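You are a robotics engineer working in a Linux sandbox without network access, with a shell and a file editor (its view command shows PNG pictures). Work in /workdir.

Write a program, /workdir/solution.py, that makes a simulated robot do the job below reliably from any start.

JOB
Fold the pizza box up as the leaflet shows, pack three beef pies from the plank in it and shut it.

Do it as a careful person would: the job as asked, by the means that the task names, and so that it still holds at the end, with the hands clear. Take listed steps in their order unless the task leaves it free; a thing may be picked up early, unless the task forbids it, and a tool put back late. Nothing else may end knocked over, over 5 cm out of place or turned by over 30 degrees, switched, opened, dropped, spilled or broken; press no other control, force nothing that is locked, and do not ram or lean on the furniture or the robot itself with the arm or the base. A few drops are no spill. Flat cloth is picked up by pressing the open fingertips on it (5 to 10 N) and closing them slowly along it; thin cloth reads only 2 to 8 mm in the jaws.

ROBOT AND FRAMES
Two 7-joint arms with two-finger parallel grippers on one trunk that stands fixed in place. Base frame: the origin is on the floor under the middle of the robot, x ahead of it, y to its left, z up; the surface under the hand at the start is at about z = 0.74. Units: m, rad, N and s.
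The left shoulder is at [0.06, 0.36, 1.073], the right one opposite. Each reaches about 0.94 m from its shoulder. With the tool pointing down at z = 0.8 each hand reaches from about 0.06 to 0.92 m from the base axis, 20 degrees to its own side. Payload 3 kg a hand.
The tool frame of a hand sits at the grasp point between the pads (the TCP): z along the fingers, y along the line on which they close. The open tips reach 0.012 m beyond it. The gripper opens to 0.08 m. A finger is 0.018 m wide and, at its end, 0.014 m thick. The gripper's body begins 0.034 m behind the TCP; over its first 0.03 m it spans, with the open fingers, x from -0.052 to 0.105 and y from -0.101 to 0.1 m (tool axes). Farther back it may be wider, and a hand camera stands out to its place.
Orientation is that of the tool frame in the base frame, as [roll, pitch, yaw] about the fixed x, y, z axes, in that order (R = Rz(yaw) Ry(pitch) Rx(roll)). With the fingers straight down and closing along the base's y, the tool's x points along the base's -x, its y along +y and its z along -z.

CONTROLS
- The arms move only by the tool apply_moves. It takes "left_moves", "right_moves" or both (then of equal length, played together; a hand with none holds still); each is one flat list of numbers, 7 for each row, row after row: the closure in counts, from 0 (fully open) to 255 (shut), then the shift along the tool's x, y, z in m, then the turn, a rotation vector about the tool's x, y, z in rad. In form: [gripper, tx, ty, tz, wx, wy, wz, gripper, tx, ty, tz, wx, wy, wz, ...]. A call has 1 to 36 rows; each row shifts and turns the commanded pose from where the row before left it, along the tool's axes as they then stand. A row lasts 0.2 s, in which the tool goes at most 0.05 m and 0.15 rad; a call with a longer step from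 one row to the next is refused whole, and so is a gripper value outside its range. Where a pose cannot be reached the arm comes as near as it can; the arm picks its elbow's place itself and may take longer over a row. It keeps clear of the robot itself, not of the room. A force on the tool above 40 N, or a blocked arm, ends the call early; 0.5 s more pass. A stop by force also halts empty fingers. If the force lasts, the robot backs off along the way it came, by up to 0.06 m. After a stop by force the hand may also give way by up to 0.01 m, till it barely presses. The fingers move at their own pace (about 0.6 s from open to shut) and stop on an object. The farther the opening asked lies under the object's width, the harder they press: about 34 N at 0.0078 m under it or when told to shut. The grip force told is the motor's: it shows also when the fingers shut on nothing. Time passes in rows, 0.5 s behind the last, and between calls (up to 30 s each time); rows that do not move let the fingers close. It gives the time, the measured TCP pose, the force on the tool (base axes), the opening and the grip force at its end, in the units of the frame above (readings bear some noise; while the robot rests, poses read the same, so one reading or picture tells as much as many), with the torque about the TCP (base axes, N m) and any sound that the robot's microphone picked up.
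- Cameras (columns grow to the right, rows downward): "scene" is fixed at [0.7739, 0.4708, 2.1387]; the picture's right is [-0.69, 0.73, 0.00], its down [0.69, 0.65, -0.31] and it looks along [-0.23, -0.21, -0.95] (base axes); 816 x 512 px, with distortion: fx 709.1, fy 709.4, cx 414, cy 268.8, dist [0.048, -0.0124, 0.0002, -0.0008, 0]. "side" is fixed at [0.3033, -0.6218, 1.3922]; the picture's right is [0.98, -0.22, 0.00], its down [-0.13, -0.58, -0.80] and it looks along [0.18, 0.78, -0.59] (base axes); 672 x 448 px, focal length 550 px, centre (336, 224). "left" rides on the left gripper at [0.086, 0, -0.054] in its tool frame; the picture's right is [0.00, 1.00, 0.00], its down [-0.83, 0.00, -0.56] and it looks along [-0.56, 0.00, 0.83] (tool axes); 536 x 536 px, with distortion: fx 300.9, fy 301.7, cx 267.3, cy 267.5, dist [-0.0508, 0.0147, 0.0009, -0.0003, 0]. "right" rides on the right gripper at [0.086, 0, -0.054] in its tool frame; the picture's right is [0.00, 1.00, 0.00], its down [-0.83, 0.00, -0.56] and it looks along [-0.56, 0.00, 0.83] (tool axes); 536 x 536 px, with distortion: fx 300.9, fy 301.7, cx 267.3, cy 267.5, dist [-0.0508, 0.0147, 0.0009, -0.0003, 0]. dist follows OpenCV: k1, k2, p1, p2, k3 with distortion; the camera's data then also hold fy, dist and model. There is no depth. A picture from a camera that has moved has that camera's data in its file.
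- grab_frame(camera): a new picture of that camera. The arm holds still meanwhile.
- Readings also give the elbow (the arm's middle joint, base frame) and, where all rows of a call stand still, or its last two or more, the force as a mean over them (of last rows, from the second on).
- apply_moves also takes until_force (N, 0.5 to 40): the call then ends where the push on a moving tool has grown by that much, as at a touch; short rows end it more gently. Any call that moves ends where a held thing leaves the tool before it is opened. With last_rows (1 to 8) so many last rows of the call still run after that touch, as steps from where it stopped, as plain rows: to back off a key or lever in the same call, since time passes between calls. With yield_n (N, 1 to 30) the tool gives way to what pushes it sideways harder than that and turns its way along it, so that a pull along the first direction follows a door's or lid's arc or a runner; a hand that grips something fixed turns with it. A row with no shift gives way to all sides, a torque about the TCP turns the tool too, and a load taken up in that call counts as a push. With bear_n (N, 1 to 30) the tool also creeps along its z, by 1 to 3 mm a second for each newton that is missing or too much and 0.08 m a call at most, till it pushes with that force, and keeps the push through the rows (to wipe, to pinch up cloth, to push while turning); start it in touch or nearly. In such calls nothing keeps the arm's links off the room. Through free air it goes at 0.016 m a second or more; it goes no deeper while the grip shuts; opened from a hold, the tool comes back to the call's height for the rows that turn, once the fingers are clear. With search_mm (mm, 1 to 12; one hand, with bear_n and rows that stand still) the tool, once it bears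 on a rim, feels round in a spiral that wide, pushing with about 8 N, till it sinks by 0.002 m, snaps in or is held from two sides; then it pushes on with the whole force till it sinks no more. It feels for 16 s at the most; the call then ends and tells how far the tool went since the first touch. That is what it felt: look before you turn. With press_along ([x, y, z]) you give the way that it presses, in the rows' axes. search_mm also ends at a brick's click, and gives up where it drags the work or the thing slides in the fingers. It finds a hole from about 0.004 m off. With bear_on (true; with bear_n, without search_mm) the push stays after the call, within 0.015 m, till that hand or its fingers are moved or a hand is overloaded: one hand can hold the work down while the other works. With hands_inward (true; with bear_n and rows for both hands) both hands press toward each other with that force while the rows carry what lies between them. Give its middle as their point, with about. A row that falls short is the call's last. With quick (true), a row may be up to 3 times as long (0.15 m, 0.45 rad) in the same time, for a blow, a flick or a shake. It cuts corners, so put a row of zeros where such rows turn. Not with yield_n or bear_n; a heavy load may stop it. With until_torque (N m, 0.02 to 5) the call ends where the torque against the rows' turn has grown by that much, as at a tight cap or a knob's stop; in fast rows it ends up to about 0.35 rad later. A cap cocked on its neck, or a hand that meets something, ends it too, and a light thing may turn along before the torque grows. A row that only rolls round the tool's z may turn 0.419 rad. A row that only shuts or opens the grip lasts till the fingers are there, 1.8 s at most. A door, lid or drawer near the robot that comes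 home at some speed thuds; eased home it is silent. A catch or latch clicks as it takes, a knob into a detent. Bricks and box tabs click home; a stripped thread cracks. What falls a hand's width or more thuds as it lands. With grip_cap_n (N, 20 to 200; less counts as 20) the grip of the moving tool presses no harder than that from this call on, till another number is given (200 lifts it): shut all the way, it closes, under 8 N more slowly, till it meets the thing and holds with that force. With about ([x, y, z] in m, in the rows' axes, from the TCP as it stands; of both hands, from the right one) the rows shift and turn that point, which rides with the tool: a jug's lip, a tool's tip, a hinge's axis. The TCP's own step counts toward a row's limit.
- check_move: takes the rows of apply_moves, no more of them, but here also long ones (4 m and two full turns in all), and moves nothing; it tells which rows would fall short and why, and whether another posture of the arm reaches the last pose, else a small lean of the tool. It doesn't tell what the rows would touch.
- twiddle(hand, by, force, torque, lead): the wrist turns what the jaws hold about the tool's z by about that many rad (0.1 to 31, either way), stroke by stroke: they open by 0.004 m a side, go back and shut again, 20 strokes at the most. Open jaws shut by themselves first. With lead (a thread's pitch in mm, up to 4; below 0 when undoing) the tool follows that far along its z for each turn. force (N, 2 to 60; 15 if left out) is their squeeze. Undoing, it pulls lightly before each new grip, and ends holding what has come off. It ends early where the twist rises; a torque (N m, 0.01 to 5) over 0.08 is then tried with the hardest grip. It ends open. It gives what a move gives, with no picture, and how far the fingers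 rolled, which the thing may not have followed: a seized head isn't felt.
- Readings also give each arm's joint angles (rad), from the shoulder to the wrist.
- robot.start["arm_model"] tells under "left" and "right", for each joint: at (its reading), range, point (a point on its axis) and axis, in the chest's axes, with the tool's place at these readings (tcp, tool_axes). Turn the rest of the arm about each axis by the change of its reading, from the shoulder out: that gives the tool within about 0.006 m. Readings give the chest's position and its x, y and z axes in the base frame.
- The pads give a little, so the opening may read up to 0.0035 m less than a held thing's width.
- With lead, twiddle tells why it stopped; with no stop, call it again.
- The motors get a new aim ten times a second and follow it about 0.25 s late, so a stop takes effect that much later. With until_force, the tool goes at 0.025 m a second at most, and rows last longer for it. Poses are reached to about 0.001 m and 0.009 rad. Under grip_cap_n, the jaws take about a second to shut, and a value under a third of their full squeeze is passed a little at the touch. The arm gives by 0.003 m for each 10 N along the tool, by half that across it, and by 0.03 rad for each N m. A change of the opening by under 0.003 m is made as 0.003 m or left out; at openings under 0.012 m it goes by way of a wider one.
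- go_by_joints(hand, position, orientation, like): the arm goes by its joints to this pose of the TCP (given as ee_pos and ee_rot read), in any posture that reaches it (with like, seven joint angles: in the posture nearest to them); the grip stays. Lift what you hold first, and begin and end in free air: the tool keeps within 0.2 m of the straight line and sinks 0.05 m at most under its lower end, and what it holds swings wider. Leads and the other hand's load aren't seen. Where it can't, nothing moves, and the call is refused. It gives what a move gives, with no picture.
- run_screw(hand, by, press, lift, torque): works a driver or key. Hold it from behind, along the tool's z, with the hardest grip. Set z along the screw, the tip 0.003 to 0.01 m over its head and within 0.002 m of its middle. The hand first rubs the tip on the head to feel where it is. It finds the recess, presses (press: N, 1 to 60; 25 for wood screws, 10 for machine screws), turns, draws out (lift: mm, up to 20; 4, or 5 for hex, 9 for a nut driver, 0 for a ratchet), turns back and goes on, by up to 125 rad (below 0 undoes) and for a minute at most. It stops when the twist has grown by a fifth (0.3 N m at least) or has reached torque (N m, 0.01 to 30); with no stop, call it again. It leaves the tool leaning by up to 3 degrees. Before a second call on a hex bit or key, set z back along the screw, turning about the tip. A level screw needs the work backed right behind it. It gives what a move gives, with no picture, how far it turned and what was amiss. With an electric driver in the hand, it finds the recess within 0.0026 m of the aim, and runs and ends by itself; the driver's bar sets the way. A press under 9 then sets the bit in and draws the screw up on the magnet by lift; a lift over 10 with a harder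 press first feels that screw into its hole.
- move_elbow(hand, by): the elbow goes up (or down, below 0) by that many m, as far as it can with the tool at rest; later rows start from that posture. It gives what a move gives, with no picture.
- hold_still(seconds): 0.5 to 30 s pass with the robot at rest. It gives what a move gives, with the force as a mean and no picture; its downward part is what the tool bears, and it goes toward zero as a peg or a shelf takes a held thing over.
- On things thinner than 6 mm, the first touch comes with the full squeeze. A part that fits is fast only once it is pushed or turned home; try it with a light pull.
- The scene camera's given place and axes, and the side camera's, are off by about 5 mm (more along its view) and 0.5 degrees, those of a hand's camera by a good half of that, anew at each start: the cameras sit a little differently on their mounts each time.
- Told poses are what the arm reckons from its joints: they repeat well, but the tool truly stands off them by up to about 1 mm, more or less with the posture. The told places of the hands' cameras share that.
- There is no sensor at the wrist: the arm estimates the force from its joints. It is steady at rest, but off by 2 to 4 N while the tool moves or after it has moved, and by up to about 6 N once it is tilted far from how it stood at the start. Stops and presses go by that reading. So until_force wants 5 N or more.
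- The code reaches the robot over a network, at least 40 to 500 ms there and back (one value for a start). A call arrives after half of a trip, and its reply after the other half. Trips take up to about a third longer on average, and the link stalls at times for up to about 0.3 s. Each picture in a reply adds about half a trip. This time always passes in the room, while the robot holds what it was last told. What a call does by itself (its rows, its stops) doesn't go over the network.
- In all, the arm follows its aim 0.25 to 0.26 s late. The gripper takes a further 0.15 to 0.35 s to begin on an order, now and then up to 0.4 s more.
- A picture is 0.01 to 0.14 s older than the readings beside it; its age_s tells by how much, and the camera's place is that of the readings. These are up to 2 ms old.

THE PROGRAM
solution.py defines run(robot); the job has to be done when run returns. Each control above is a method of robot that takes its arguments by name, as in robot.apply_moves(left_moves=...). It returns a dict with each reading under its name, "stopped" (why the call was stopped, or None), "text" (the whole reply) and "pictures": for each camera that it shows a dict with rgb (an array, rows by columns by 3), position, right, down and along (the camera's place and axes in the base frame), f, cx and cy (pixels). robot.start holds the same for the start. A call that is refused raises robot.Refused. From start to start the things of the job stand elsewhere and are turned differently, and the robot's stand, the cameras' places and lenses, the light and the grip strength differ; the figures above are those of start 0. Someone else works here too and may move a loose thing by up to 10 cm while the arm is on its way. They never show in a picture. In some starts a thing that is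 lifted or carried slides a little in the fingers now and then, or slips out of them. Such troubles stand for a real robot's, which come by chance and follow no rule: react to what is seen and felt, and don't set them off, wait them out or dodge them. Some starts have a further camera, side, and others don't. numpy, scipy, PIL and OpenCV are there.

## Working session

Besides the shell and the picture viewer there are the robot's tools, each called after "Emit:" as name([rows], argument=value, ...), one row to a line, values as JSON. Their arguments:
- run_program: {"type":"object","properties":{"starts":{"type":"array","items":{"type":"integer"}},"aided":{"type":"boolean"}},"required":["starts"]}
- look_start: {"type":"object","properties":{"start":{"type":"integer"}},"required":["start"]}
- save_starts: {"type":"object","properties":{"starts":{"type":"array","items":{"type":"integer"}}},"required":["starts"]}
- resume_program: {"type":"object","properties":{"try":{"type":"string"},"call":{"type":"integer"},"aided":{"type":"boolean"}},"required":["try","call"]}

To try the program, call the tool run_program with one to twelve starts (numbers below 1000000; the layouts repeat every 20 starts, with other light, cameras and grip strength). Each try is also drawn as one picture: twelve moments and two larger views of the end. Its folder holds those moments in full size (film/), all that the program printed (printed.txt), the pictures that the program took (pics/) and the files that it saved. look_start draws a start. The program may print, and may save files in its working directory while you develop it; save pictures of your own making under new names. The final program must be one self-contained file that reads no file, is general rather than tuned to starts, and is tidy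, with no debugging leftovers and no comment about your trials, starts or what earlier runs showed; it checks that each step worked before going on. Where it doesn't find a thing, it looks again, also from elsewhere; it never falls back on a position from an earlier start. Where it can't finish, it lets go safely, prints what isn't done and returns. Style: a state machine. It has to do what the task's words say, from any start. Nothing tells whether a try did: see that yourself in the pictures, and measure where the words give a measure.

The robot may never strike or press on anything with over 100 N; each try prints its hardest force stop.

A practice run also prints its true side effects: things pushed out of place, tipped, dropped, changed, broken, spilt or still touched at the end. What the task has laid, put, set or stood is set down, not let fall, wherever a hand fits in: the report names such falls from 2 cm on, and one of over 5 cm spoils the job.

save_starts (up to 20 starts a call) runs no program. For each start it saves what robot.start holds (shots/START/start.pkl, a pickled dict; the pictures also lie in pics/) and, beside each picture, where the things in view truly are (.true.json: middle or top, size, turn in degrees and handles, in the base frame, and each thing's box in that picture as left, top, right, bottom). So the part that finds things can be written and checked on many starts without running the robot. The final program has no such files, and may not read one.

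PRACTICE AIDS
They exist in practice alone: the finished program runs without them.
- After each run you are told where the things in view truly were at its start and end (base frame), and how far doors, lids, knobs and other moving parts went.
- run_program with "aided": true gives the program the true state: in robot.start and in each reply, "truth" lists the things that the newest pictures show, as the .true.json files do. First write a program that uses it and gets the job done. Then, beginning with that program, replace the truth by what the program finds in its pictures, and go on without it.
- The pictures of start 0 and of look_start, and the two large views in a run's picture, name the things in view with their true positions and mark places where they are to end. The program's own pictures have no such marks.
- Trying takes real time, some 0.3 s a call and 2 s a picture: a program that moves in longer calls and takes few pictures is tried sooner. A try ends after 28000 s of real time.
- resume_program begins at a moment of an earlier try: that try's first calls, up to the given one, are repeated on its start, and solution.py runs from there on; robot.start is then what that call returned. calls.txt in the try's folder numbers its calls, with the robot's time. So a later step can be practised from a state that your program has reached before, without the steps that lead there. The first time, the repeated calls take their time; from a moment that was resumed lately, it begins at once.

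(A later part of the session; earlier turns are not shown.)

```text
truly, parts that move: pizza box back wall turns from 90 (shut) to 0 (open) degrees: -0 at the start, -2.7 to 90.5 on the way, 90.3 at the end; pizza box left back ear turns from 90 (shut) to 0 (open) degrees: 0 at the start, -7.5 to 158 on the way, 90.5 at the end; pizza box left side turns from 90 (shut) to 0 (open) degrees: 0 at the start, 0 to 139.5 on the way, 89.1 at the end; pizza box lid turns from 90 (shut) to 0 (open) degrees: 0 at the start, -2 to 89.8 on the way, 89.8 at the end; pizza box left lid wing turns from 90 (shut) to 0 (open) degrees: 0 at the start, 0 to 98.6 on the way, 87.6 at the end; pizza box right back ear turns from 90 (shut) to 0 (open) degrees: 0 at the start, 0 to 156 on the way, 90 at the end; pizza box right side turns from 90 (shut) to 0 (open) degrees: 0 at the start, 0 to 133.2 on the way, 89.1 at the end; pizza box right lid wing turns from 90 (shut) to 0 (open) degrees: 0 at the start, 0 to 97.4 on the way, 87.6 at the end
The box is folded, packed and shut.

start 46: the program ran to its end; ended at 725 s after 333 calls; force stops 0; side effects: none; picture: runs/117_start46/film.png
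truly, at the start (base frame, m): pizza box middle [0.437, 0.114, 0.741], turned 174.0 degrees; beef pie middle [0.481, 0.493, 0.766], turned -34.0 degrees; pizza box inside top [0.436, 0.112, 0.743], turned 174.0 degrees; beef pie middle [0.572, 0.532, 0.766], turned -74.0 degrees; beef pie middle [0.384, 0.477, 0.766], turned 6.0 degrees; plank middle [0.48, 0.499, 0.746], turned 106.0 degrees; pizza box left side middle [0.552, 0.102, 0.741], turned to 0.0 degrees (shut 90.0, open 0.0); pizza box left front ear middle [0.564, 0.223, 0.741], turned to -0.0 degrees (shut 90.0, open 0.0); pizza box left back ear middle [0.539, -0.018, 0.741], turned to 0.0 degrees (shut 90.0, open 0.0); box leaflet middle [0.83, 0.05, 0.873], turned -76.0 degrees; pizza box front wall middle [0.449, 0.234, 0.741], turned to -0.0 degrees (shut 90.0, open 0.0); pizza box back wall middle [0.424, -0.006, 0.741], turned to -0.0 degrees (shut 90.0, open 0.0); pizza box wall top middle [0.452, 0.261, 0.741], turned to -0.0 degrees (shut 90.0, open 0.0); pizza box inner wall middle [0.455, 0.288, 0.741], turned to 0.0 degrees (shut 90.0, open 0.0); pizza box right side middle [0.322, 0.126, 0.741], turned to 0.0 degrees (shut 90.0, open 0.0); pizza box left lid wing middle [0.517, -0.136, 0.741], turned to 0.0 degrees (shut 90.0, open 0.0)
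truly, at the end (base frame, m): pizza box middle [0.439, 0.026, 0.741], turned 180.0 degrees; beef pie middle [0.398, 0.06, 0.757], turned -83.0 degrees; pizza box inside top [0.439, 0.024, 0.743], turned 180.0 degrees; beef pie middle [0.482, 0.059, 0.757], turned -124.0 degrees; beef pie middle [0.44, -0.003, 0.757], turned -165.0 degrees; pizza box wall top middle [0.439, 0.119, 0.79], turned to 79.9 degrees (shut 90.0, open 0.0); pizza box lid middle [0.439, 0.021, 0.789], turned to 89.7 degrees (shut 90.0, open 0.0); pizza box lid flap middle [0.439, 0.109, 0.77], turned to 99.6 degrees (shut 90.0, open 0.0); pizza box inner wall middle [0.439, 0.115, 0.767], turned to 99.1 degrees (shut 90.0, open 0.0); pizza box front wall middle [0.439, 0.122, 0.766], turned to 89.5 degrees (shut 90.0, open 0.0); pizza box left front ear middle [0.502, 0.119, 0.766], turned to 89.6 degrees (shut 90.0, open 0.0); pizza box right front ear middle [0.377, 0.119, 0.766], turned to 89.6 degrees (shut 90.0, open 0.0); pizza box left lid wing middle [0.527, 0.024, 0.77], turned to 87.6 degrees (shut 90.0, open 0.0); pizza box right lid wing middle [0.351, 0.024, 0.77], turned to 87.6 degrees (shut 90.0, open 0.0); pizza box back wall middle [0.439, -0.071, 0.766], turned to 90.4 degrees (shut 90.0, open 0.0); pizza box left side middle [0.531, 0.025, 0.766], turned to 89.1 degrees (shut 90.0, open 0.0)
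truly, parts that move: pizza box left side turns from 90 (shut) to 0 (open) degrees: 0 at the start, 0 to 138.8 on the way, 89.1 at the end; pizza box left front ear turns from 90 (shut) to 0 (open) degrees: -0 at the start, -6.4 to 158.1 on the way, 89.6 at the end; pizza box left back ear turns from 90 (shut) to 0 (open) degrees: 0 at the start, -6.6 to 157.8 on the way, 90.3 at the end; pizza box front wall turns from 90 (shut) to 0 (open) degrees: -0 at the start, -0.2 to 90.6 on the way, 89.5 at the end; pizza box back wall turns from 90 (shut) to 0 (open) degrees: -0 at the start, -2.6 to 90.5 on the way, 90.4 at the end; pizza box wall top turns from 90 (shut) to 0 (open) degrees: -0 at the start, -0.2 to 90.3 on the way, 79.9 at the end; pizza box inner wall turns from 90 (shut) to 0 (open) degrees: 0 at the start, 0 to 108 on the way, 99.1 at the end; pizza box right side turns from 90 (shut) to 0 (open) degrees: 0 at the start, 0 to 134.6 on the way, 89.1 at the end
The box is folded, packed and shut.

start 49: the program ran to its end; ended at 636 s after 314 calls; force stops 0; side effects: none; picture: runs/117_start49/film.png
truly, at the start (base frame, m): pizza box middle [0.415, -0.005, 0.741], turned -172.0 degrees; beef pie middle [0.537, 0.335, 0.766], turned 138.0 degrees; pizza box inside top [0.416, -0.006, 0.743], turned -172.0 degrees; beef pie middle [0.636, 0.337, 0.766], turned 178.0 degrees; beef pie middle [0.441, 0.31, 0.766], turned 98.0 degrees; plank middle [0.538, 0.329, 0.746], turned -82.0 degrees; pizza box inner wall middle [0.391, 0.169, 0.741], turned to 0.0 degrees (shut 90.0, open 0.0); pizza box wall top middle [0.395, 0.142, 0.741], turned to -0.0 degrees (shut 90.0, open 0.0); pizza box back wall middle [0.432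, -0.124, 0.741], turned to -0.0 degrees (shut 90.0, open 0.0); pizza box right side middle [0.301, -0.021, 0.741], turned to 0.0 degrees (shut 90.0, open 0.0); pizza box left side middle [0.53, 0.011, 0.741], turned to 0.0 degrees (shut 90.0, open 0.0); pizza box right back ear middle [0.318, -0.14, 0.741], turned to 0.0 degrees (shut 90.0, open 0.0); pizza box left front ear middle [0.513, 0.133, 0.741], turned to -0.0 degrees (shut 90.0, open 0.0); pizza box front wall middle [0.399, 0.115, 0.741], turned to -0.0 degrees (shut 90.0, open 0.0); pizza box left back ear middle [0.546, -0.108, 0.741], turned to 0.0 degrees (shut 90.0, open 0.0); pizza box right front ear middle [0.284, 0.101, 0.741], turned to -0.0 degrees (shut 90.0, open 0.0)
truly, at the end (base frame, m): pizza box middle [0.444, 0.027, 0.741], turned -179.0 degrees; pizza box inside top [0.444, 0.026, 0.743], turned -179.0 degrees; beef pie middle [0.487, 0.06, 0.757], turned 179.0 degrees; beef pie middle [0.445, -0.002, 0.757], turned 138.0 degrees; pizza box wall top middle [0.442, 0.121, 0.79], turned to 82.7 degrees (shut 90.0, open 0.0); pizza box lid middle [0.444, 0.023, 0.789], turned to 89.9 degrees (shut 90.0, open 0.0); pizza box lid flap middle [0.443, 0.111, 0.769], turned to 99.5 degrees (shut 90.0, open 0.0); pizza box inner wall middle [0.443, 0.117, 0.767], turned to 96.4 degrees (shut 90.0, open 0.0); pizza box front wall middle [0.442, 0.124, 0.766], turned to 89.4 degrees (shut 90.0, open 0.0); pizza box left front ear middle [0.505, 0.122, 0.766], turned to 89.6 degrees (shut 90.0, open 0.0); pizza box right front ear middle [0.38, 0.12, 0.766], turned to 89.6 degrees (shut 90.0, open 0.0); pizza box left lid wing middle [0.532, 0.027, 0.77], turned to 87.6 degrees (shut 90.0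, open 0.0); pizza box right lid wing middle [0.356, 0.025, 0.77], turned to 87.6 degrees (shut 90.0, open 0.0); pizza box left side middle [0.536, 0.029, 0.766], turned to 89.2 degrees (shut 90.0, open 0.0); pizza box right side middle [0.352, 0.026, 0.766], turned to 89.2 degrees (shut 90.0, open 0.0); pizza box back wall middle [0.445, -0.069, 0.766], turned to 90.5 degrees (shut 90.0, open 0.0)
truly, parts that move: pizza box inner wall turns from 90 (shut) to 0 (open) degrees: 0 at the start, 0 to 107.6 on the way, 96.4 at the end; pizza box wall top turns from 90 (shut) to 0 (open) degrees: -0 at the start, -0.2 to 93.1 on the way, 82.7 at the end; pizza box back wall turns from 90 (shut) to 0 (open) degrees: -0 at the start, -0.7 to 90.5 on the way, 90.5 at the end; pizza box right side turns from 90 (shut) to 0 (open) degrees: 0 at the start, 0 to 136.7 on the way, 89.2 at the end; pizza box left side turns from 90 (shut) to 0 (open) degrees: 0 at the start, 0 to 138.3 on the way, 89.2 at the end; pizza box right back ear turns from 90 (shut) to 0 (open) degrees: 0 at the start, -3.3 to 155.9 on the way, 89.9 at the end; pizza box left front ear turns from 90 (shut) to 0 (open) degrees: -0 at the start, -5.5 to 158 on the way, 89.6 at the end; pizza box front wall turns from 90 (shut) to 0 (open) degrees: -0 at the start, -0 to 90.8 on the way, 89.4 at the end
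The box is folded, packed and shut.

start 32: the program ran to its end; ended at 776 s after 374 calls; force stops 2, the hardest at 40 N; side effects: none; picture: runs/117_start32/film.png
truly, at the start (base frame, m): pizza box middle [0.437, 0.041, 0.741], turned 169.0 degrees; beef pie middle [0.448, 0.416, 0.766], turned -71.0 degrees; pizza box inside top [0.437, 0.039, 0.743], turned 169.0 degrees; beef pie middle [0.361, 0.462, 0.766], turned -31.0 degrees; beef pie middle [0.544, 0.393, 0.766], turned -111.0 degrees; pizza box left side middle [0.551, 0.019, 0.741], turned to 0.0 degrees (shut 90.0, open 0.0); pizza box back wall middle [0.415, -0.078, 0.741], turned to -0.0 degrees (shut 90.0, open 0.0); pizza box left back ear middle [0.528, -0.099, 0.741], turned to 0.0 degrees (shut 90.0, open 0.0); pizza box front wall middle [0.46, 0.16, 0.741], turned to -0.0 degrees (shut 90.0, open 0.0); pizza box left front ear middle [0.573, 0.14, 0.741], turned to -0.0 degrees (shut 90.0, open 0.0); pizza box right side middle [0.323, 0.063, 0.741], turned to 0.0 degrees (shut 90.0, open 0.0); pizza box wall top middle [0.465, 0.187, 0.741], turned to -0.0 degrees (shut 90.0, open 0.0); pizza box right back ear middle [0.301, -0.055, 0.741], turned to 0.0 degrees (shut 90.0, open 0.0); pizza box inner wall middle [0.47, 0.213, 0.741], turned to 0.0 degrees (shut 90.0, open 0.0); box leaflet middle [0.767, 0.022, 0.873], turned -92.0 degrees; pizza box right front ear middle [0.346, 0.183, 0.741], turned to -0.0 degrees (shut 90.0, open 0.0)
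truly, at the end (base frame, m): pizza box middle [0.437, 0.016, 0.741], turned -179.0 degrees; beef pie middle [0.395, 0.049, 0.757], turned -164.0 degrees; pizza box inside top [0.437, 0.015, 0.743], turned -179.0 degrees; beef pie middle [0.479, 0.05, 0.757], turned -145.0 degrees; beef pie middle [0.439, -0.011, 0.757], turned -120.0 degrees; pizza box wall top middle [0.435, 0.11, 0.79], turned to 80.7 degrees (shut 90.0, open 0.0); pizza box lid middle [0.437, 0.012, 0.789], turned to 89.8 degrees (shut 90.0, open 0.0); pizza box lid flap middle [0.435, 0.1, 0.77], turned to 99.6 degrees (shut 90.0, open 0.0); pizza box inner wall middle [0.435, 0.106, 0.767], turned to 98.3 degrees (shut 90.0, open 0.0); pizza box front wall middle [0.435, 0.113, 0.766], turned to 89.5 degrees (shut 90.0, open 0.0); pizza box right front ear middle [0.373, 0.109, 0.766], turned to 89.6 degrees (shut 90.0, open 0.0); pizza box left front ear middle [0.498, 0.111, 0.766], turned to 89.6 degrees (shut 90.0, open 0.0); pizza box right lid wing middle [0.349, 0.013, 0.771], turned to 87.6 degrees (shut 90.0, open 0.0); pizza box left lid wing middle [0.525, 0.017, 0.771], turned to 87.6 degrees (shut 90.0, open 0.0); pizza box back wall middle [0.439, -0.08, 0.766], turned to 90.3 degrees (shut 90.0, open 0.0); pizza box right side middle [0.345, 0.015, 0.766], turned to 89.1 degrees (shut 90.0, open 0.0)
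truly, parts that move: pizza box left side turns from 90 (shut) to 0 (open) degrees: 0 at the start, 0 to 137.8 on the way, 89.1 at the end; pizza box back wall turns from 90 (shut) to 0 (open) degrees: -0 at the start, -2.5 to 90.5 on the way, 90.3 at the end; pizza box left back ear turns from 90 (shut) to 0 (open) degrees: 0 at the start, -5 to 157 on the way, 89.8 at the end; pizza box front wall turns from 90 (shut) to 0 (open) degrees: -0 at the start, -0.1 to 90.6 on the way, 89.5 at the end; pizza box left front ear turns from 90 (shut) to 0 (open) degrees: -0 at the start, -4.8 to 157 on the way, 89.6 at the end; pizza box right side turns from 90 (shut) to 0 (open) degrees: 0 at the start, 0 to 136.4 on the way, 89.1 at the end; pizza box wall top turns from 90 (shut) to 0 (open) degrees: -0 at the start, -0.2 to 97.1 on the way, 80.7 at the end; pizza box right back ear turns from 90 (shut) to 0 (open) degrees: 0 at the start, -2.9 to 157.3 on the way, 90.4 at the end
While folding the front ears: stopped in row 12 (right hand): the force on the tool passed its limit at 40 N (the readings are from after the stop); the commanded pose is now the measured one
While raising the front wall: stopped in row 4 (left hand): the force on the tool passed its limit at 40 N (the readings are from after the stop); the commanded pose is now the measured one
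The box is folded, packed and shut.

start 37: the program ran to its end; ended at 724 s after 353 calls; force stops 1, the hardest at 40 N; side effects: none; picture: runs/117_start37/film.png
truly, at the start (base frame, m): pizza box middle [0.484, 0.005, 0.741], turned -178.0 degrees; beef pie middle [0.546, 0.281, 0.766], turned 159.0 degrees; pizza box inside top [0.484, 0.003, 0.743], turned -178.0 degrees; beef pie middle [0.452, 0.311, 0.766], turned 119.0 degrees; beef pie middle [0.354, 0.317, 0.766], turned 79.0 degrees; plank middle [0.451, 0.305, 0.746], turned -101.0 degrees; pizza box back wall middle [0.488, -0.116, 0.741], turned to -0.0 degrees (shut 90.0, open 0.0); pizza box right back ear middle [0.373, -0.12, 0.741], turned to 0.0 degrees (shut 90.0, open 0.0); pizza box left back ear middle [0.604, -0.111, 0.741], turned to 0.0 degrees (shut 90.0, open 0.0); pizza box right side middle [0.368, 0.0, 0.741], turned to 0.0 degrees (shut 90.0, open 0.0); pizza box left side middle [0.599, 0.009, 0.741], turned to 0.0 degrees (shut 90.0, open 0.0); pizza box lid middle [0.493, -0.231, 0.741], turned to 0.0 degrees (shut 90.0, open 0.0); box leaflet middle [0.746, -0.045, 0.873], turned -82.0 degrees; pizza box right lid wing middle [0.387, -0.239, 0.741], turned to 0.0 degrees (shut 90.0, open 0.0); pizza box front wall middle [0.479, 0.125, 0.741], turned to -0.0 degrees (shut 90.0, open 0.0); pizza box left lid wing middle [0.599, -0.23, 0.741], turned to 0.0 degrees (shut 90.0, open 0.0)
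truly, at the end (base frame, m): pizza box middle [0.437, 0.006, 0.741], turned -179.0 degrees; beef pie middle [0.395, 0.038, 0.757], turned 161.0 degrees; pizza box inside top [0.437, 0.004, 0.743], turned -179.0 degrees; beef pie middle [0.478, 0.04, 0.757], turned 80.0 degrees; beef pie middle [0.439, -0.022, 0.757], turned 120.0 degrees; pizza box wall top middle [0.435, 0.1, 0.79], turned to 79.8 degrees (shut 90.0, open 0.0); pizza box lid middle [0.438, 0.001, 0.79], turned to 89.4 degrees (shut 90.0, open 0.0); pizza box lid flap middle [0.435, 0.089, 0.771], turned to 99.9 degrees (shut 90.0, open 0.0); pizza box inner wall middle [0.435, 0.096, 0.767], turned to 99.2 degrees (shut 90.0, open 0.0); pizza box front wall middle [0.435, 0.103, 0.766], turned to 89.5 degrees (shut 90.0, open 0.0); pizza box left front ear middle [0.498, 0.101, 0.766], turned to 89.6 degrees (shut 90.0, open 0.0); pizza box right front ear middle [0.373, 0.098, 0.766], turned to 89.6 degrees (shut 90.0, open 0.0); pizza box left lid wing middle [0.525, 0.007, 0.771], turned to 87.6 degrees (shut 90.0, open 0.0); pizza box right lid wing middle [0.35, 0.003, 0.771], turned to 87.6 degrees (shut 90.0, open 0.0); pizza box back wall middle [0.44, -0.09, 0.766], turned to 90.4 degrees (shut 90.0, open 0.0); pizza box left side middle [0.529, 0.008, 0.766], turned to 89.1 degrees (shut 90.0, open 0.0)
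truly, parts that move: pizza box back wall turns from 90 (shut) to 0 (open) degrees: -0 at the start, -0.7 to 90.5 on the way, 90.4 at the end; pizza box right back ear turns from 90 (shut) to 0 (open) degrees: 0 at the start, -3.2 to 157.8 on the way, 91.2 at the end; pizza box left back ear turns from 90 (shut) to 0 (open) degrees: 0 at the start, -4 to 157.8 on the way, 90.6 at the end; pizza box right side turns from 90 (shut) to 0 (open) degrees: 0 at the start, 0 to 136.6 on the way, 89.1 at the end; pizza box left side turns from 90 (shut) to 0 (open) degrees: 0 at the start, 0 to 137.2 on the way, 89.1 at the end; pizza box lid turns from 90 (shut) to 0 (open) degrees: 0 at the start, -1.9 to 89.4 on the way, 89.4 at the end; pizza box right lid wing turns from 90 (shut) to 0 (open) degrees: 0 at the start, 0 to 97.1 on the way, 87.6 at the end; pizza box front wall turns from 90 (shut) to 0 (open) degrees: -0 at the start, -0 to 90.6 on the way, 89.5 at the end
While folding the wings: stopped in row 7 (right hand): the force on the tool passed its limit at 40 N (the readings are from after the stop); the commanded pose is now the measured one
The box is folded, packed and shut.

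start 38: the program ran to its end; ended at 698 s after 327 calls; force stops 0; side effects: none; picture: runs/117_start38/film.png
truly, at the start (base frame, m): pizza box middle [0.498, 0.061, 0.741], turned 155.0 degrees; beef pie middle [0.461, 0.475, 0.766], turned 77.0 degrees; pizza box inside top [0.498, 0.059, 0.743], turned 155.0 degrees; beef pie middle [0.652, 0.43, 0.766], turned 157.0 degrees; beef pie middle [0.559, 0.464, 0.766], turned 117.0 degrees; pizza box right side middle [0.394, 0.11, 0.741], turned to 0.0 degrees (shut 90.0, open 0.0); pizza box front wall middle [0.55, 0.17, 0.741], turned to -0.0 degrees (shut 90.0, open 0.0); pizza box right front ear middle [0.446, 0.221, 0.741], turned to -0.0 degrees (shut 90.0, open 0.0); pizza box wall top middle [0.562, 0.194, 0.741], turned to -0.0 degrees (shut 90.0, open 0.0); pizza box back wall middle [0.446, -0.049, 0.741], turned to -0.0 degrees (shut 90.0, open 0.0); pizza box left side middle [0.603, 0.011, 0.741], turned to 0.0 degrees (shut 90.0, open 0.0); pizza box inner wall middle [0.573, 0.219, 0.741], turned to 0.0 degrees (shut 90.0, open 0.0); pizza box right back ear middle [0.342, 0.002, 0.741], turned to 0.0 degrees (shut 90.0, open 0.0); pizza box left front ear middle [0.655, 0.122, 0.741], turned to -0.0 degrees (shut 90.0, open 0.0); pizza box left back ear middle [0.551, -0.098, 0.741], turned to 0.0 degrees (shut 90.0, open 0.0); box leaflet middle [0.769, -0.022, 0.873], turned -95.0 degrees
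truly, at the end (base frame, m): pizza box middle [0.438, 0.023, 0.741], turned 179.0 degrees; beef pie middle [0.397, 0.057, 0.757], turned 68.0 degrees; pizza box inside top [0.438, 0.021, 0.743], turned 179.0 degrees; beef pie middle [0.484, 0.056, 0.757], turned 26.0 degrees; beef pie middle [0.441, -0.004, 0.757], turned -14.0 degrees; pizza box wall top middle [0.44, 0.117, 0.79], turned to 79.7 degrees (shut 90.0, open 0.0); pizza box lid middle [0.438, 0.019, 0.79], turned to 89.6 degrees (shut 90.0, open 0.0); pizza box lid flap middle [0.439, 0.107, 0.77], turned to 99.7 degrees (shut 90.0, open 0.0); pizza box inner wall middle [0.439, 0.113, 0.767], turned to 99.3 degrees (shut 90.0, open 0.0); pizza box front wall middle [0.44, 0.12, 0.766], turned to 89.5 degrees (shut 90.0, open 0.0); pizza box right front ear middle [0.377, 0.117, 0.766], turned to 89.6 degrees (shut 90.0, open 0.0); pizza box left front ear middle [0.502, 0.116, 0.766], turned to 89.6 degrees (shut 90.0, open 0.0); pizza box right lid wing middle [0.351, 0.023, 0.771], turned to 87.6 degrees (shut 90.0, open 0.0); pizza box left lid wing middle [0.526, 0.021, 0.771], turned to 87.6 degrees (shut 90.0, open 0.0); pizza box back wall middle [0.437, -0.073, 0.766], turned to 90.4 degrees (shut 90.0, open 0.0); pizza box right side middle [0.347, 0.024, 0.766], turned to 89.1 degrees (shut 90.0, open 0.0)
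truly, parts that move: pizza box right side turns from 90 (shut) to 0 (open) degrees: 0 at the start, 0 to 135.8 on the way, 89.1 at the end; pizza box front wall turns from 90 (shut) to 0 (open) degrees: -0 at the start, -0.1 to 90.6 on the way, 89.5 at the end; pizza box right front ear turns from 90 (shut) to 0 (open) degrees: -0 at the start, -1.9 to 156.6 on the way, 89.6 at the end; pizza box wall top turns from 90 (shut) to 0 (open) degrees: -0 at the start, -0.2 to 82.2 on the way, 79.7 at the end; pizza box back wall turns from 90 (shut) to 0 (open) degrees: -0 at the start, -0.8 to 90.5 on the way, 90.4 at the end; pizza box left side turns from 90 (shut) to 0 (open) degrees: 0 at the start, 0 to 137.6 on the way, 89.1 at the end; pizza box inner wall turns from 90 (shut) to 0 (open) degrees: 0 at the start, 0 to 110.4 on the way, 99.3 at the end; pizza box right back ear turns from 90 (shut) to 0 (open) degrees: 0 at the start, -2 to 157.6 on the way, 90.8 at the end
The box is folded, packed and shut.

start 39: the program ran to its end; ended at 742 s after 361 calls; force stops 0; side effects: none; picture: runs/117_start39/film.png
truly, at the start (base frame, m): pizza box middle [0.415, -0.019, 0.741], turned 177.0 degrees; beef pie middle [0.425, 0.348, 0.766], turned -37.0 degrees; pizza box inside top [0.415, -0.02, 0.743], turned 177.0 degrees; beef pie middle [0.6, 0.26, 0.766], turned -117.0 degrees; beef pie middle [0.507, 0.293, 0.766], turned -77.0 degrees; plank middle [0.51, 0.298, 0.746], turned 63.0 degrees; pizza box inner wall middle [0.424, 0.156, 0.741], turned to 0.0 degrees (shut 90.0, open 0.0); box leaflet middle [0.851, 0.019, 0.873], turned -87.0 degrees; pizza box wall top middle [0.423, 0.129, 0.741], turned to -0.0 degrees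 (shut 90.0, open 0.0); pizza box left side middle [0.531, -0.025, 0.741], turned to 0.0 degrees (shut 90.0, open 0.0); pizza box front wall middle [0.421, 0.102, 0.741], turned to -0.0 degrees (shut 90.0, open 0.0); pizza box left front ear middle [0.537, 0.098, 0.741], turned to -0.0 degrees (shut 90.0, open 0.0); pizza box right front ear middle [0.306, 0.11, 0.741], turned to -0.0 degrees (shut 90.0, open 0.0); pizza box left back ear middle [0.524, -0.145, 0.741], turned to 0.0 degrees (shut 90.0, open 0.0); pizza box back wall middle [0.409, -0.139, 0.741], turned to -0.0 degrees (shut 90.0, open 0.0); pizza box left lid wing middle [0.509, -0.263, 0.741], turned to 0.0 degrees (shut 90.0, open 0.0)
truly, at the end (base frame, m): pizza box middle [0.437, 0.062, 0.741], turned -177.0 degrees; beef pie middle [0.393, 0.092, 0.757], turned -115.0 degrees; pizza box inside top [0.437, 0.06, 0.743], turned -177.0 degrees; beef pie middle [0.478, 0.095, 0.757], turned -74.0 degrees; beef pie middle [0.439, 0.035, 0.757], turned -50.0 degrees; pizza box lid flap middle [0.435, 0.097, 0.844], turned to 99.8 degrees (shut 90.0, open 0.0); pizza box left lid wing middle [0.523, 0.026, 0.803], turned to 97.1 degrees (shut 90.0, open 0.0); pizza box lid middle [0.439, 0.01, 0.818], turned to 108.2 degrees (shut 90.0, open 0.0); pizza box left side middle [0.529, 0.066, 0.766], turned to 88.6 degrees (shut 90.0, open 0.0); pizza box left back ear middle [0.528, -0.001, 0.766], turned to 172.0 degrees (shut 90.0, open 0.0); pizza box left front ear middle [0.495, 0.158, 0.766], turned to 89.9 degrees (shut 90.0, open 0.0); pizza box wall top middle [0.433, 0.155, 0.79], turned to 80.6 degrees (shut 90.0, open 0.0); pizza box inner wall middle [0.433, 0.151, 0.767], turned to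 98.4 degrees (shut 90.0, open 0.0); pizza box front wall middle [0.433, 0.158, 0.766], turned to 89.5 degrees (shut 90.0, open 0.0); plank middle [0.51, 0.298, 0.746], turned 63.0 degrees; pizza box right lid wing middle [0.354, 0.018, 0.803], turned to 97.2 degrees (shut 90.0, open 0.0)
truly, parts that move: pizza box inner wall turns from 90 (shut) to 0 (open) degrees: 0 at the start, 0 to 107.5 on the way, 98.4 at the end; pizza box wall top turns from 90 (shut) to 0 (open) degrees: -0 at the start, -0.2 to 96 on the way, 80.6 at the end; pizza box left side turns from 90 (shut) to 0 (open) degrees: 0 at the start, 0 to 137.6 on the way, 88.6 at the end; pizza box front wall turns from 90 (shut) to 0 (open) degrees: -0 at the start, -0.1 to 90.6 on the way, 89.5 at the end; pizza box left front ear turns from 90 (shut) to 0 (open) degrees: -0 at the start, -4.5 to 157.2 on the way, 89.9 at the end; pizza box right front ear turns from 90 (shut) to 0 (open) degrees: -0 at the start, -3.2 to 155.9 on the way, 89.6 at the end; pizza box left back ear turns from 90 (shut) to 0 (open) degrees: 0 at the start, -4.6 to 172 on the way, 172 at the end; pizza box back wall turns from 90 (shut) to 0 (open) degrees: -0 at the start, -2.6 to 43.1 on the way, 43.1 at the end
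While shutting the lid: the box is not to be seen
While finding the box: the box is not in view
While finding the box: the box is not to be seen
While finding the box: stopped in row 13 (left hand): the arm was blocked (forearm on something outside); the commanded pose is now the measured one
While finding the box: stopped in row 3 (left hand): the arm was blocked (forearm on something outside); the commanded pose is now the measured one

start 41: the program ran to its end; ended at 732 s after 373 calls; force stops 1, the hardest at 40 N; side effects: none; picture: runs/117_start41/film.png
truly, at the start (base frame, m): pizza box middle [0.531, 0.166, 0.741], turned -172.0 degrees; beef pie middle [0.501, 0.479, 0.766], turned 73.0 degrees; pizza box inside top [0.532, 0.165, 0.743], turned -172.0 degrees; beef pie middle [0.689, 0.423, 0.766], turned 153.0 degrees; beef pie middle [0.598, 0.463, 0.766], turned 113.0 degrees; pizza box inner wall middle [0.506, 0.339, 0.741], turned to 0.0 degrees (shut 90.0, open 0.0); pizza box back wall middle [0.549, 0.047, 0.741], turned to -0.0 degrees (shut 90.0, open 0.0); plank middle [0.596, 0.457, 0.746], turned -107.0 degrees; pizza box wall top middle [0.51, 0.313, 0.741], turned to -0.0 degrees (shut 90.0, open 0.0); pizza box lid middle [0.565, -0.068, 0.741], turned to 0.0 degrees (shut 90.0, open 0.0); pizza box right back ear middle [0.434, 0.031, 0.741], turned to 0.0 degrees (shut 90.0, open 0.0); pizza box left back ear middle [0.663, 0.064, 0.741], turned to 0.0 degrees (shut 90.0, open 0.0); pizza box front wall middle [0.514, 0.286, 0.741], turned to -0.0 degrees (shut 90.0, open 0.0); pizza box right front ear middle [0.399, 0.271, 0.741], turned to -0.0 degrees (shut 90.0, open 0.0); pizza box right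 lid wing middle [0.461, -0.086, 0.741], turned to 0.0 degrees (shut 90.0, open 0.0); pizza box left lid wing middle [0.671, -0.055, 0.741], turned to 0.0 degrees (shut 90.0, open 0.0)
truly, at the end (base frame, m): pizza box middle [0.454, 0.006, 0.741], turned 178.0 degrees; beef pie middle [0.416, 0.04, 0.757], turned 86.0 degrees; pizza box inside top [0.454, 0.004, 0.743], turned 178.0 degrees; beef pie middle [0.499, 0.036, 0.757], turned -19.0 degrees; beef pie middle [0.453, -0.022, 0.757], turned 21.0 degrees; pizza box wall top middle [0.458, 0.099, 0.79], turned to 80.2 degrees (shut 90.0, open 0.0); pizza box lid middle [0.454, 0.001, 0.789], turned to 89.5 degrees (shut 90.0, open 0.0); pizza box lid flap middle [0.457, 0.089, 0.77], turned to 99.7 degrees (shut 90.0, open 0.0); pizza box inner wall middle [0.458, 0.095, 0.767], turned to 98.8 degrees (shut 90.0, open 0.0); pizza box front wall middle [0.458, 0.102, 0.766], turned to 89.5 degrees (shut 90.0, open 0.0); pizza box right front ear middle [0.395, 0.102, 0.766], turned to 89.6 degrees (shut 90.0, open 0.0); pizza box left front ear middle [0.52, 0.096, 0.766], turned to 89.6 degrees (shut 90.0, open 0.0); pizza box right lid wing middle [0.366, 0.008, 0.771], turned to 87.6 degrees (shut 90.0, open 0.0); pizza box left lid wing middle [0.542, 0.001, 0.771], turned to 87.6 degrees (shut 90.0, open 0.0); pizza box back wall middle [0.45, -0.091, 0.766], turned to 90.5 degrees (shut 90.0, open 0.0); pizza box right side middle [0.362, 0.009, 0.766], turned to 89.1 degrees (shut 90.0, open 0.0)
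truly, parts that move: pizza box inner wall turns from 90 (shut) to 0 (open) degrees: 0 at the start, 0 to 109.1 on the way, 98.8 at the end; pizza box back wall turns from 90 (shut) to 0 (open) degrees: -0 at the start, -0.8 to 90.5 on the way, 90.5 at the end; pizza box wall top turns from 90 (shut) to 0 (open) degrees: -0 at the start, -0.2 to 97.1 on the way, 80.2 at the end; pizza box lid turns from 90 (shut) to 0 (open) degrees: 0 at the start, -1.9 to 89.5 on the way, 89.5 at the end; pizza box right back ear turns from 90 (shut) to 0 (open) degrees: 0 at the start, -2.6 to 157.9 on the way, 90.5 at the end; pizza box left back ear turns from 90 (shut) to 0 (open) degrees: 0 at the start, -4.9 to 156.6 on the way, 90 at the end; pizza box front wall turns from 90 (shut) to 0 (open) degrees: -0 at the start, -0.8 to 90.7 on the way, 89.5 at the end; pizza box right front ear turns from 90 (shut) to 0 (open) degrees: -0 at the start, -2.4 to 157.8 on the way, 89.6 at the end
While sliding the card within reach: stopped in row 6 (left hand): the force on the tool passed its limit at 40 N (the readings are from after the stop); the commanded pose is now the measured one
The box is folded, packed and shut.

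start 48: the program ran to its end; ended at 827 s after 361 calls; force stops 1, the hardest at 40 N; side effects: none; picture: runs/117_start48/film.png
truly, at the start (base frame, m): pizza box middle [0.439, 0.03, 0.741], turned -164.0 degrees; beef pie middle [0.529, 0.37, 0.766], turned 69.0 degrees; pizza box inside top [0.44, 0.028, 0.743], turned -164.0 degrees; beef pie middle [0.566, 0.278, 0.766], turned 109.0 degrees; beef pie middle [0.472, 0.45, 0.766], turned 29.0 degrees; pizza box left side middle [0.551, 0.061, 0.741], turned to 0.0 degrees (shut 90.0, open 0.0); box leaflet middle [0.814, -0.001, 0.873], turned -85.0 degrees; pizza box left back ear middle [0.583, -0.054, 0.741], turned to 0.0 degrees (shut 90.0, open 0.0); plank middle [0.524, 0.367, 0.746], turned -151.0 degrees; pizza box left front ear middle [0.517, 0.179, 0.741], turned to -0.0 degrees (shut 90.0, open 0.0); pizza box back wall middle [0.472, -0.086, 0.741], turned to -0.0 degrees (shut 90.0, open 0.0); pizza box inner wall middle [0.391, 0.198, 0.741], turned to 0.0 degrees (shut 90.0, open 0.0); pizza box left lid wing middle [0.606, -0.172, 0.741], turned to 0.0 degrees (shut 90.0, open 0.0); pizza box front wall middle [0.406, 0.146, 0.741], turned to -0.0 degrees (shut 90.0, open 0.0); pizza box wall top middle [0.399, 0.172, 0.741], turned to -0.0 degrees (shut 90.0, open 0.0); pizza box lid middle [0.504, -0.197, 0.741], turned to 0.0 degrees (shut 90.0, open 0.0)
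truly, at the end (base frame, m): pizza box middle [0.44, 0.006, 0.741], turned -179.0 degrees; beef pie middle [0.399, 0.038, 0.757], turned 109.0 degrees; pizza box inside top [0.44, 0.004, 0.743], turned -179.0 degrees; beef pie middle [0.481, 0.039, 0.757], turned 37.0 degrees; beef pie middle [0.442, -0.021, 0.757], turned -60.0 degrees; pizza box wall top middle [0.439, 0.1, 0.79], turned to 79.6 degrees (shut 90.0, open 0.0); pizza box lid middle [0.44, 0.002, 0.79], turned to 89.5 degrees (shut 90.0, open 0.0); pizza box lid flap middle [0.439, 0.09, 0.77], turned to 98.9 degrees (shut 90.0, open 0.0); pizza box inner wall middle [0.439, 0.096, 0.767], turned to 99.4 degrees (shut 90.0, open 0.0); pizza box front wall middle [0.439, 0.103, 0.766], turned to 89.5 degrees (shut 90.0, open 0.0); pizza box left front ear middle [0.502, 0.1, 0.766], turned to 89.6 degrees (shut 90.0, open 0.0); pizza box right front ear middle [0.377, 0.099, 0.766], turned to 89.6 degrees (shut 90.0, open 0.0); pizza box left lid wing middle [0.528, 0.006, 0.771], turned to 87.6 degrees (shut 90.0, open 0.0); pizza box right lid wing middle [0.352, 0.004, 0.771], turned to 87.6 degrees (shut 90.0, open 0.0); pizza box back wall middle [0.441, -0.09, 0.766], turned to 90.4 degrees (shut 90.0, open 0.0); pizza box left side middle [0.532, 0.007, 0.766], turned to 89.1 degrees (shut 90.0, open 0.0)
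truly, parts that move: pizza box left side turns from 90 (shut) to 0 (open) degrees: 0 at the start, 0 to 138.1 on the way, 89.1 at the end; pizza box left back ear turns from 90 (shut) to 0 (open) degrees: 0 at the start, -5.5 to 157.2 on the way, 90.1 at the end; pizza box left front ear turns from 90 (shut) to 0 (open) degrees: -0 at the start, -5.3 to 156.3 on the way, 89.6 at the end; pizza box back wall turns from 90 (shut) to 0 (open) degrees: -0 at the start, -2.6 to 90.5 on the way, 90.4 at the end; pizza box inner wall turns from 90 (shut) to 0 (open) degrees: 0 at the start, 0 to 110.1 on the way, 99.4 at the end; pizza box left lid wing turns from 90 (shut) to 0 (open) degrees: 0 at the start, 0 to 98.2 on the way, 87.6 at the end; pizza box front wall turns from 90 (shut) to 0 (open) degrees: -0 at the start, -0.1 to 90.6 on the way, 89.5 at the end; pizza box wall top turns from 90 (shut) to 0 (open) degrees: -0 at the start, -0.2 to 90.7 on the way, 79.6 at the end
While folding the side walls: stopped in row 6 (right hand): the force on the tool passed its limit at 40 N (the readings are from after the stop); the commanded pose is now the measured one
The box is folded, packed and shut.

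start 55: the program ran to its end; ended at 691 s after 330 calls; force stops 0; side effects: none; picture: runs/117_start55/film.png
truly, at the start (base frame, m): pizza box middle [0.387, 0.09, 0.741], turned -175.0 degrees; beef pie middle [0.513, 0.53, 0.766], turned -144.0 degrees; pizza box inside top [0.387, 0.088, 0.743], turned -175.0 degrees; beef pie middle [0.377, 0.388, 0.766], turned 136.0 degrees; beef pie middle [0.436, 0.467, 0.766], turned 176.0 degrees; box leaflet middle [0.692, -0.086, 0.873], turned -95.0 degrees; pizza box left side middle [0.503, 0.101, 0.741], turned to 0.0 degrees (shut 90.0, open 0.0); pizza box left back ear middle [0.513, -0.019, 0.741], turned to 0.0 degrees (shut 90.0, open 0.0); pizza box back wall middle [0.398, -0.03, 0.741], turned to -0.0 degrees (shut 90.0, open 0.0); pizza box left front ear middle [0.491, 0.223, 0.741], turned to -0.0 degrees (shut 90.0, open 0.0); pizza box left lid wing middle [0.515, -0.139, 0.741], turned to 0.0 degrees (shut 90.0, open 0.0); pizza box lid middle [0.409, -0.145, 0.741], turned to 0.0 degrees (shut 90.0, open 0.0); pizza box front wall middle [0.376, 0.21, 0.741], turned to -0.0 degrees (shut 90.0, open 0.0); pizza box wall top middle [0.374, 0.238, 0.741], turned to -0.0 degrees (shut 90.0, open 0.0); plank middle [0.441, 0.463, 0.746], turned -44.0 degrees; pizza box right side middle [0.272, 0.08, 0.741], turned to 0.0 degrees (shut 90.0, open 0.0)
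truly, at the end (base frame, m): pizza box middle [0.413, 0.027, 0.741], turned 180.0 degrees; pizza box inside top [0.413, 0.025, 0.743], turned 180.0 degrees; pizza box wall top middle [0.413, 0.12, 0.79], turned to 79.3 degrees (shut 90.0, open 0.0); pizza box lid middle [0.413, 0.022, 0.789], turned to 89.6 degrees (shut 90.0, open 0.0); pizza box lid flap middle [0.413, 0.11, 0.77], turned to 99.4 degrees (shut 90.0, open 0.0); pizza box inner wall middle [0.413, 0.116, 0.767], turned to 99.7 degrees (shut 90.0, open 0.0); pizza box front wall middle [0.413, 0.124, 0.766], turned to 89.5 degrees (shut 90.0, open 0.0); pizza box left front ear middle [0.476, 0.12, 0.766], turned to 89.6 degrees (shut 90.0, open 0.0); pizza box left lid wing middle [0.501, 0.025, 0.771], turned to 87.6 degrees (shut 90.0, open 0.0); pizza box right lid wing middle [0.325, 0.026, 0.771], turned to 87.6 degrees (shut 90.0, open 0.0); pizza box left side middle [0.505, 0.026, 0.766], turned to 89.1 degrees (shut 90.0, open 0.0); pizza box right side middle [0.321, 0.027, 0.766], turned to 89.1 degrees (shut 90.0, open 0.0); pizza box back wall middle [0.412, -0.07, 0.766], turned to 90.4 degrees (shut 90.0, open 0.0); pizza box left back ear middle [0.477, -0.067, 0.766], turned to 89.9 degrees (shut 90.0, open 0.0); pizza box right back ear middle [0.347, -0.066, 0.766], turned to 90.5 degrees (shut 90.0, open 0.0); box leaflet middle [0.692, -0.086, 0.873], turned -95.0 degrees
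truly, parts that move: pizza box left side turns from 90 (shut) to 0 (open) degrees: 0 at the start, 0 to 137.9 on the way, 89.1 at the end; pizza box left back ear turns from 90 (shut) to 0 (open) degrees: 0 at the start, -5.2 to 156.7 on the way, 89.9 at the end; pizza box back wall turns from 90 (shut) to 0 (open) degrees: -0 at the start, -0.8 to 90.5 on the way, 90.4 at the end; pizza box left front ear turns from 90 (shut) to 0 (open) degrees: -0 at the start, -5 to 157.5 on the way, 89.6 at the end; pizza box left lid wing turns from 90 (shut) to 0 (open) degrees: 0 at the start, 0 to 100.5 on the way, 87.6 at the end; pizza box lid turns from 90 (shut) to 0 (open) degrees: 0 at the start, -1.9 to 89.6 on the way, 89.6 at the end; pizza box front wall turns from 90 (shut) to 0 (open) degrees: -0 at the start, -0.9 to 90.6 on the way, 89.5 at the end; pizza box wall top turns from 90 (shut) to 0 (open) degrees: -0 at the start, -0.2 to 89 on the way, 79.3 at the end
The box is folded, packed and shut.
```

```bash
cd /workdir; for s in 40 39; do echo == $s; cut -c1-230 runs/117_start$s/log.txt; done
```

```text
== 40
calib         t=24 box 433 144 22.7 
find          t=36 box 433 145 22.7 
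place         t=49 box 433 145 22.7 
place         t=84 box 436 -19 -0.5 
sides         t=131 box 437 -19 -0.4 fS=82 nS=81
back_ears     t=181 box 437 -19 -0.4 fS=73 fBe=89 nS=74 nBe=92
front_ears    t=234 box 437 -19 -0.4 fS=77 fFe=96 nS=77 nFe=94
front         t=278 box 439 -20 -0.1 front=36 top=1 inner=40
  NOTE t=386 heard: click, click
roll          t=401 box 438 -19 0.2 front=90 top=80 inner=99 fS=89 fFe=90 nS=89 nFe=90
start_wings   t=428 box 437 -19 0.6 fW=16 nW=15
wings         t=470 box 437 -21 1.1 fW=45 nW=40
flap          t=522 box 439 -21 1.1 flap=104
lid_off_table t=565 box 440 -22 1.2 back=13 lid=-3
lid_up        t=611 box 441 -21 1.1 back=35 lid=7 flap=102
pack          t=654 box 442 -21 1.0 flap=104
pack          t=695 box 442 -21 1.0 
pack          t=738 box 441 -21 1.0 flap=102
shut          t=771 NOT SEEN
  TROUBLE the box is not to be seen
search        t=779 NOT SEEN
search        t=779 NOT SEEN
  TROUBLE the box is not in view
find          t=801 NOT SEEN
  TROUBLE the box is not to be seen
search        t=810 box 441 46 -175.8 back=90 lid=75 fW=87 nW=87 !TRUE [  -0.7    0.  -180.2] fBe=172 nBe=172 back=53 lid=100 fW=97 nW=97
STOP 820 view/look l[-138 -146 277] e[0 0 0] F[1 -0 1] w79.6 g0 r[-122 -10 277] e[0 0 0] F[-0 -2 2] w80.0 g0 elb 207 -3 y515 q3 1.6 0.0 
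    stopped in row 13 (left hand): the arm was blocked (arm near the other arm); the commanded pose is now the mea
  TROUBLE stopped in row 13 (left hand): the arm was blocked (arm near the other arm); the
search        t=829 box 441 46 -175.8  !TRUE [  -0.6   -0.2 -180.2] fBe=172 nBe=172 back=53 lid=100 fW=97 nW=97
STOP 840 view/look l[-136 -144 277] e[0 0 0] F[-0 0 1] w79.6 g0 r[-119 -17 277] e[0 0 0] F[0 -1 0] w80.0 g0 elb 200 -4 y509 q3 1.6 0.0 
     left hand out of reach, approached as far as the arm can: row 12 (row 12: the arm would meet the other arm; short by 0.006 m and 0.07 rad) right hand out of reach, approached as far as the arm can: row 12 (row 12: the arm wou
STOP 844 view/look l[-136 -144 277] e[0 0 0] F[-0 1 1] w79.6 g0 r[-120 -16 277] e[0 0 0] F[0 -1 0] w80.0 g0 elb 200 -4 y509 q3 1.6 0.0 
    stopped in row 2 (left hand): the arm was blocked (arm near the other arm); the commanded pose is now the meas left hand out of reach, approached as far as the arm can: row 2 (row 2: the arm would meet the other arm; short by 
  TROUBLE stopped in row 2 (left hand): the arm was blocked (arm near the other arm); the 
STOP 847 rise/let_go r[-119 -16 277] e[0 0 0] F[-0 1 1] w80.0 g0 elb 198 -4 y508 q3 1.6 0.0 
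    stopped in row 2 (left hand): the arm was blocked (arm near the other arm); the commanded pose is now the meas
== 39
calib         t=18 box 415 -18 -3.1 
find          t=28 box 416 -18 -3.1 
place         t=37 box 416 -18 -3.1 
place         t=57 box 435 -19 -0.0 
sides         t=97 box 437 -19 -0.1 fS=81 nS=81
back_ears     t=141 box 438 -19 -0.1 fS=74 fBe=90 nS=74 nBe=90
front_ears    t=188 box 438 -19 -0.1 fS=77 fFe=97 nS=77 nFe=96
front         t=225 box 438 -20 0.2 front=35 top=7 inner=36
roll          t=335 box 436 -16 0.2 front=50 top=54 inner=51 fS=81 nS=81
  NOTE t=379 heard: click, click
roll          t=392 box 436 -14 0.1 front=90 top=80 inner=99 fS=89 fFe=90 nS=89 nFe=90
start_wings   t=417 box 437 -14 0.2 fW=17 nW=16
wings         t=453 box 437 -15 0.6 fW=42 nW=38
flap          t=498 box 439 -15 0.5 flap=104
lid_off_table t=534 box 439 -16 0.6 back=14 lid=-4 nW=40
lid_up        t=573 box 440 -16 0.8 back=36 lid=6 flap=106 !TRUE [ 0.4  0.5 -0.1] flap=100
pack          t=604 box 440 -16 0.8 flap=102
pack          t=635 box 440 -16 0.8 flap=104
pack          t=666 box 440 -16 0.8 
shut          t=693 NOT SEEN
  TROUBLE the box is not to be seen
search        t=700 NOT SEEN
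search        t=700 NOT SEEN
  TROUBLE the box is not in view
find          t=719 NOT SEEN
  TROUBLE the box is not to be seen
search        t=726 box 437 63 182.3 back=90 lid=75 fW=87 nW=87 !TRUE [ -0.2   0.9 179.9] fBe=172 nBe=172 back=43 lid=108 fW=97 nW=97
STOP 735 view/look l[-137 -139 279] e[0 0 0] F[0 1 -1] w80.1 g0 r[-128 -2 278] e[0 0 0] F[-1 -1 1] w80.1 g0 elb 189 -12 y502 q3 1.6 0.1 
    stopped in row 13 (left hand): the arm was blocked (forearm on something outside); the commanded pose is now t left hand out of reach, approached as far as the arm can: row 12 (row 12: the arm would meet the other arm; short b
  TROUBLE stopped in row 13 (left hand): the arm was blocked (forearm on something outside
  NOTE t=737 the left forearm leant on something, up to 28 N
STOP 740 view/find l[-29 90 291] e[0 0 0] F[-1 -2 -1] w80.1 g0 r[-33 -52 290] e[0 0 0] F[0 0 0] w80.1 g0 elb 186 -18 y501 q3 1.6 0.2 
    stopped in row 3 (left hand): the arm was blocked (forearm on something outside); the commanded pose is now th the left forearm leant on something, up to 19 N
  TROUBLE stopped in row 3 (left hand): the arm was blocked (forearm on something outside)
```

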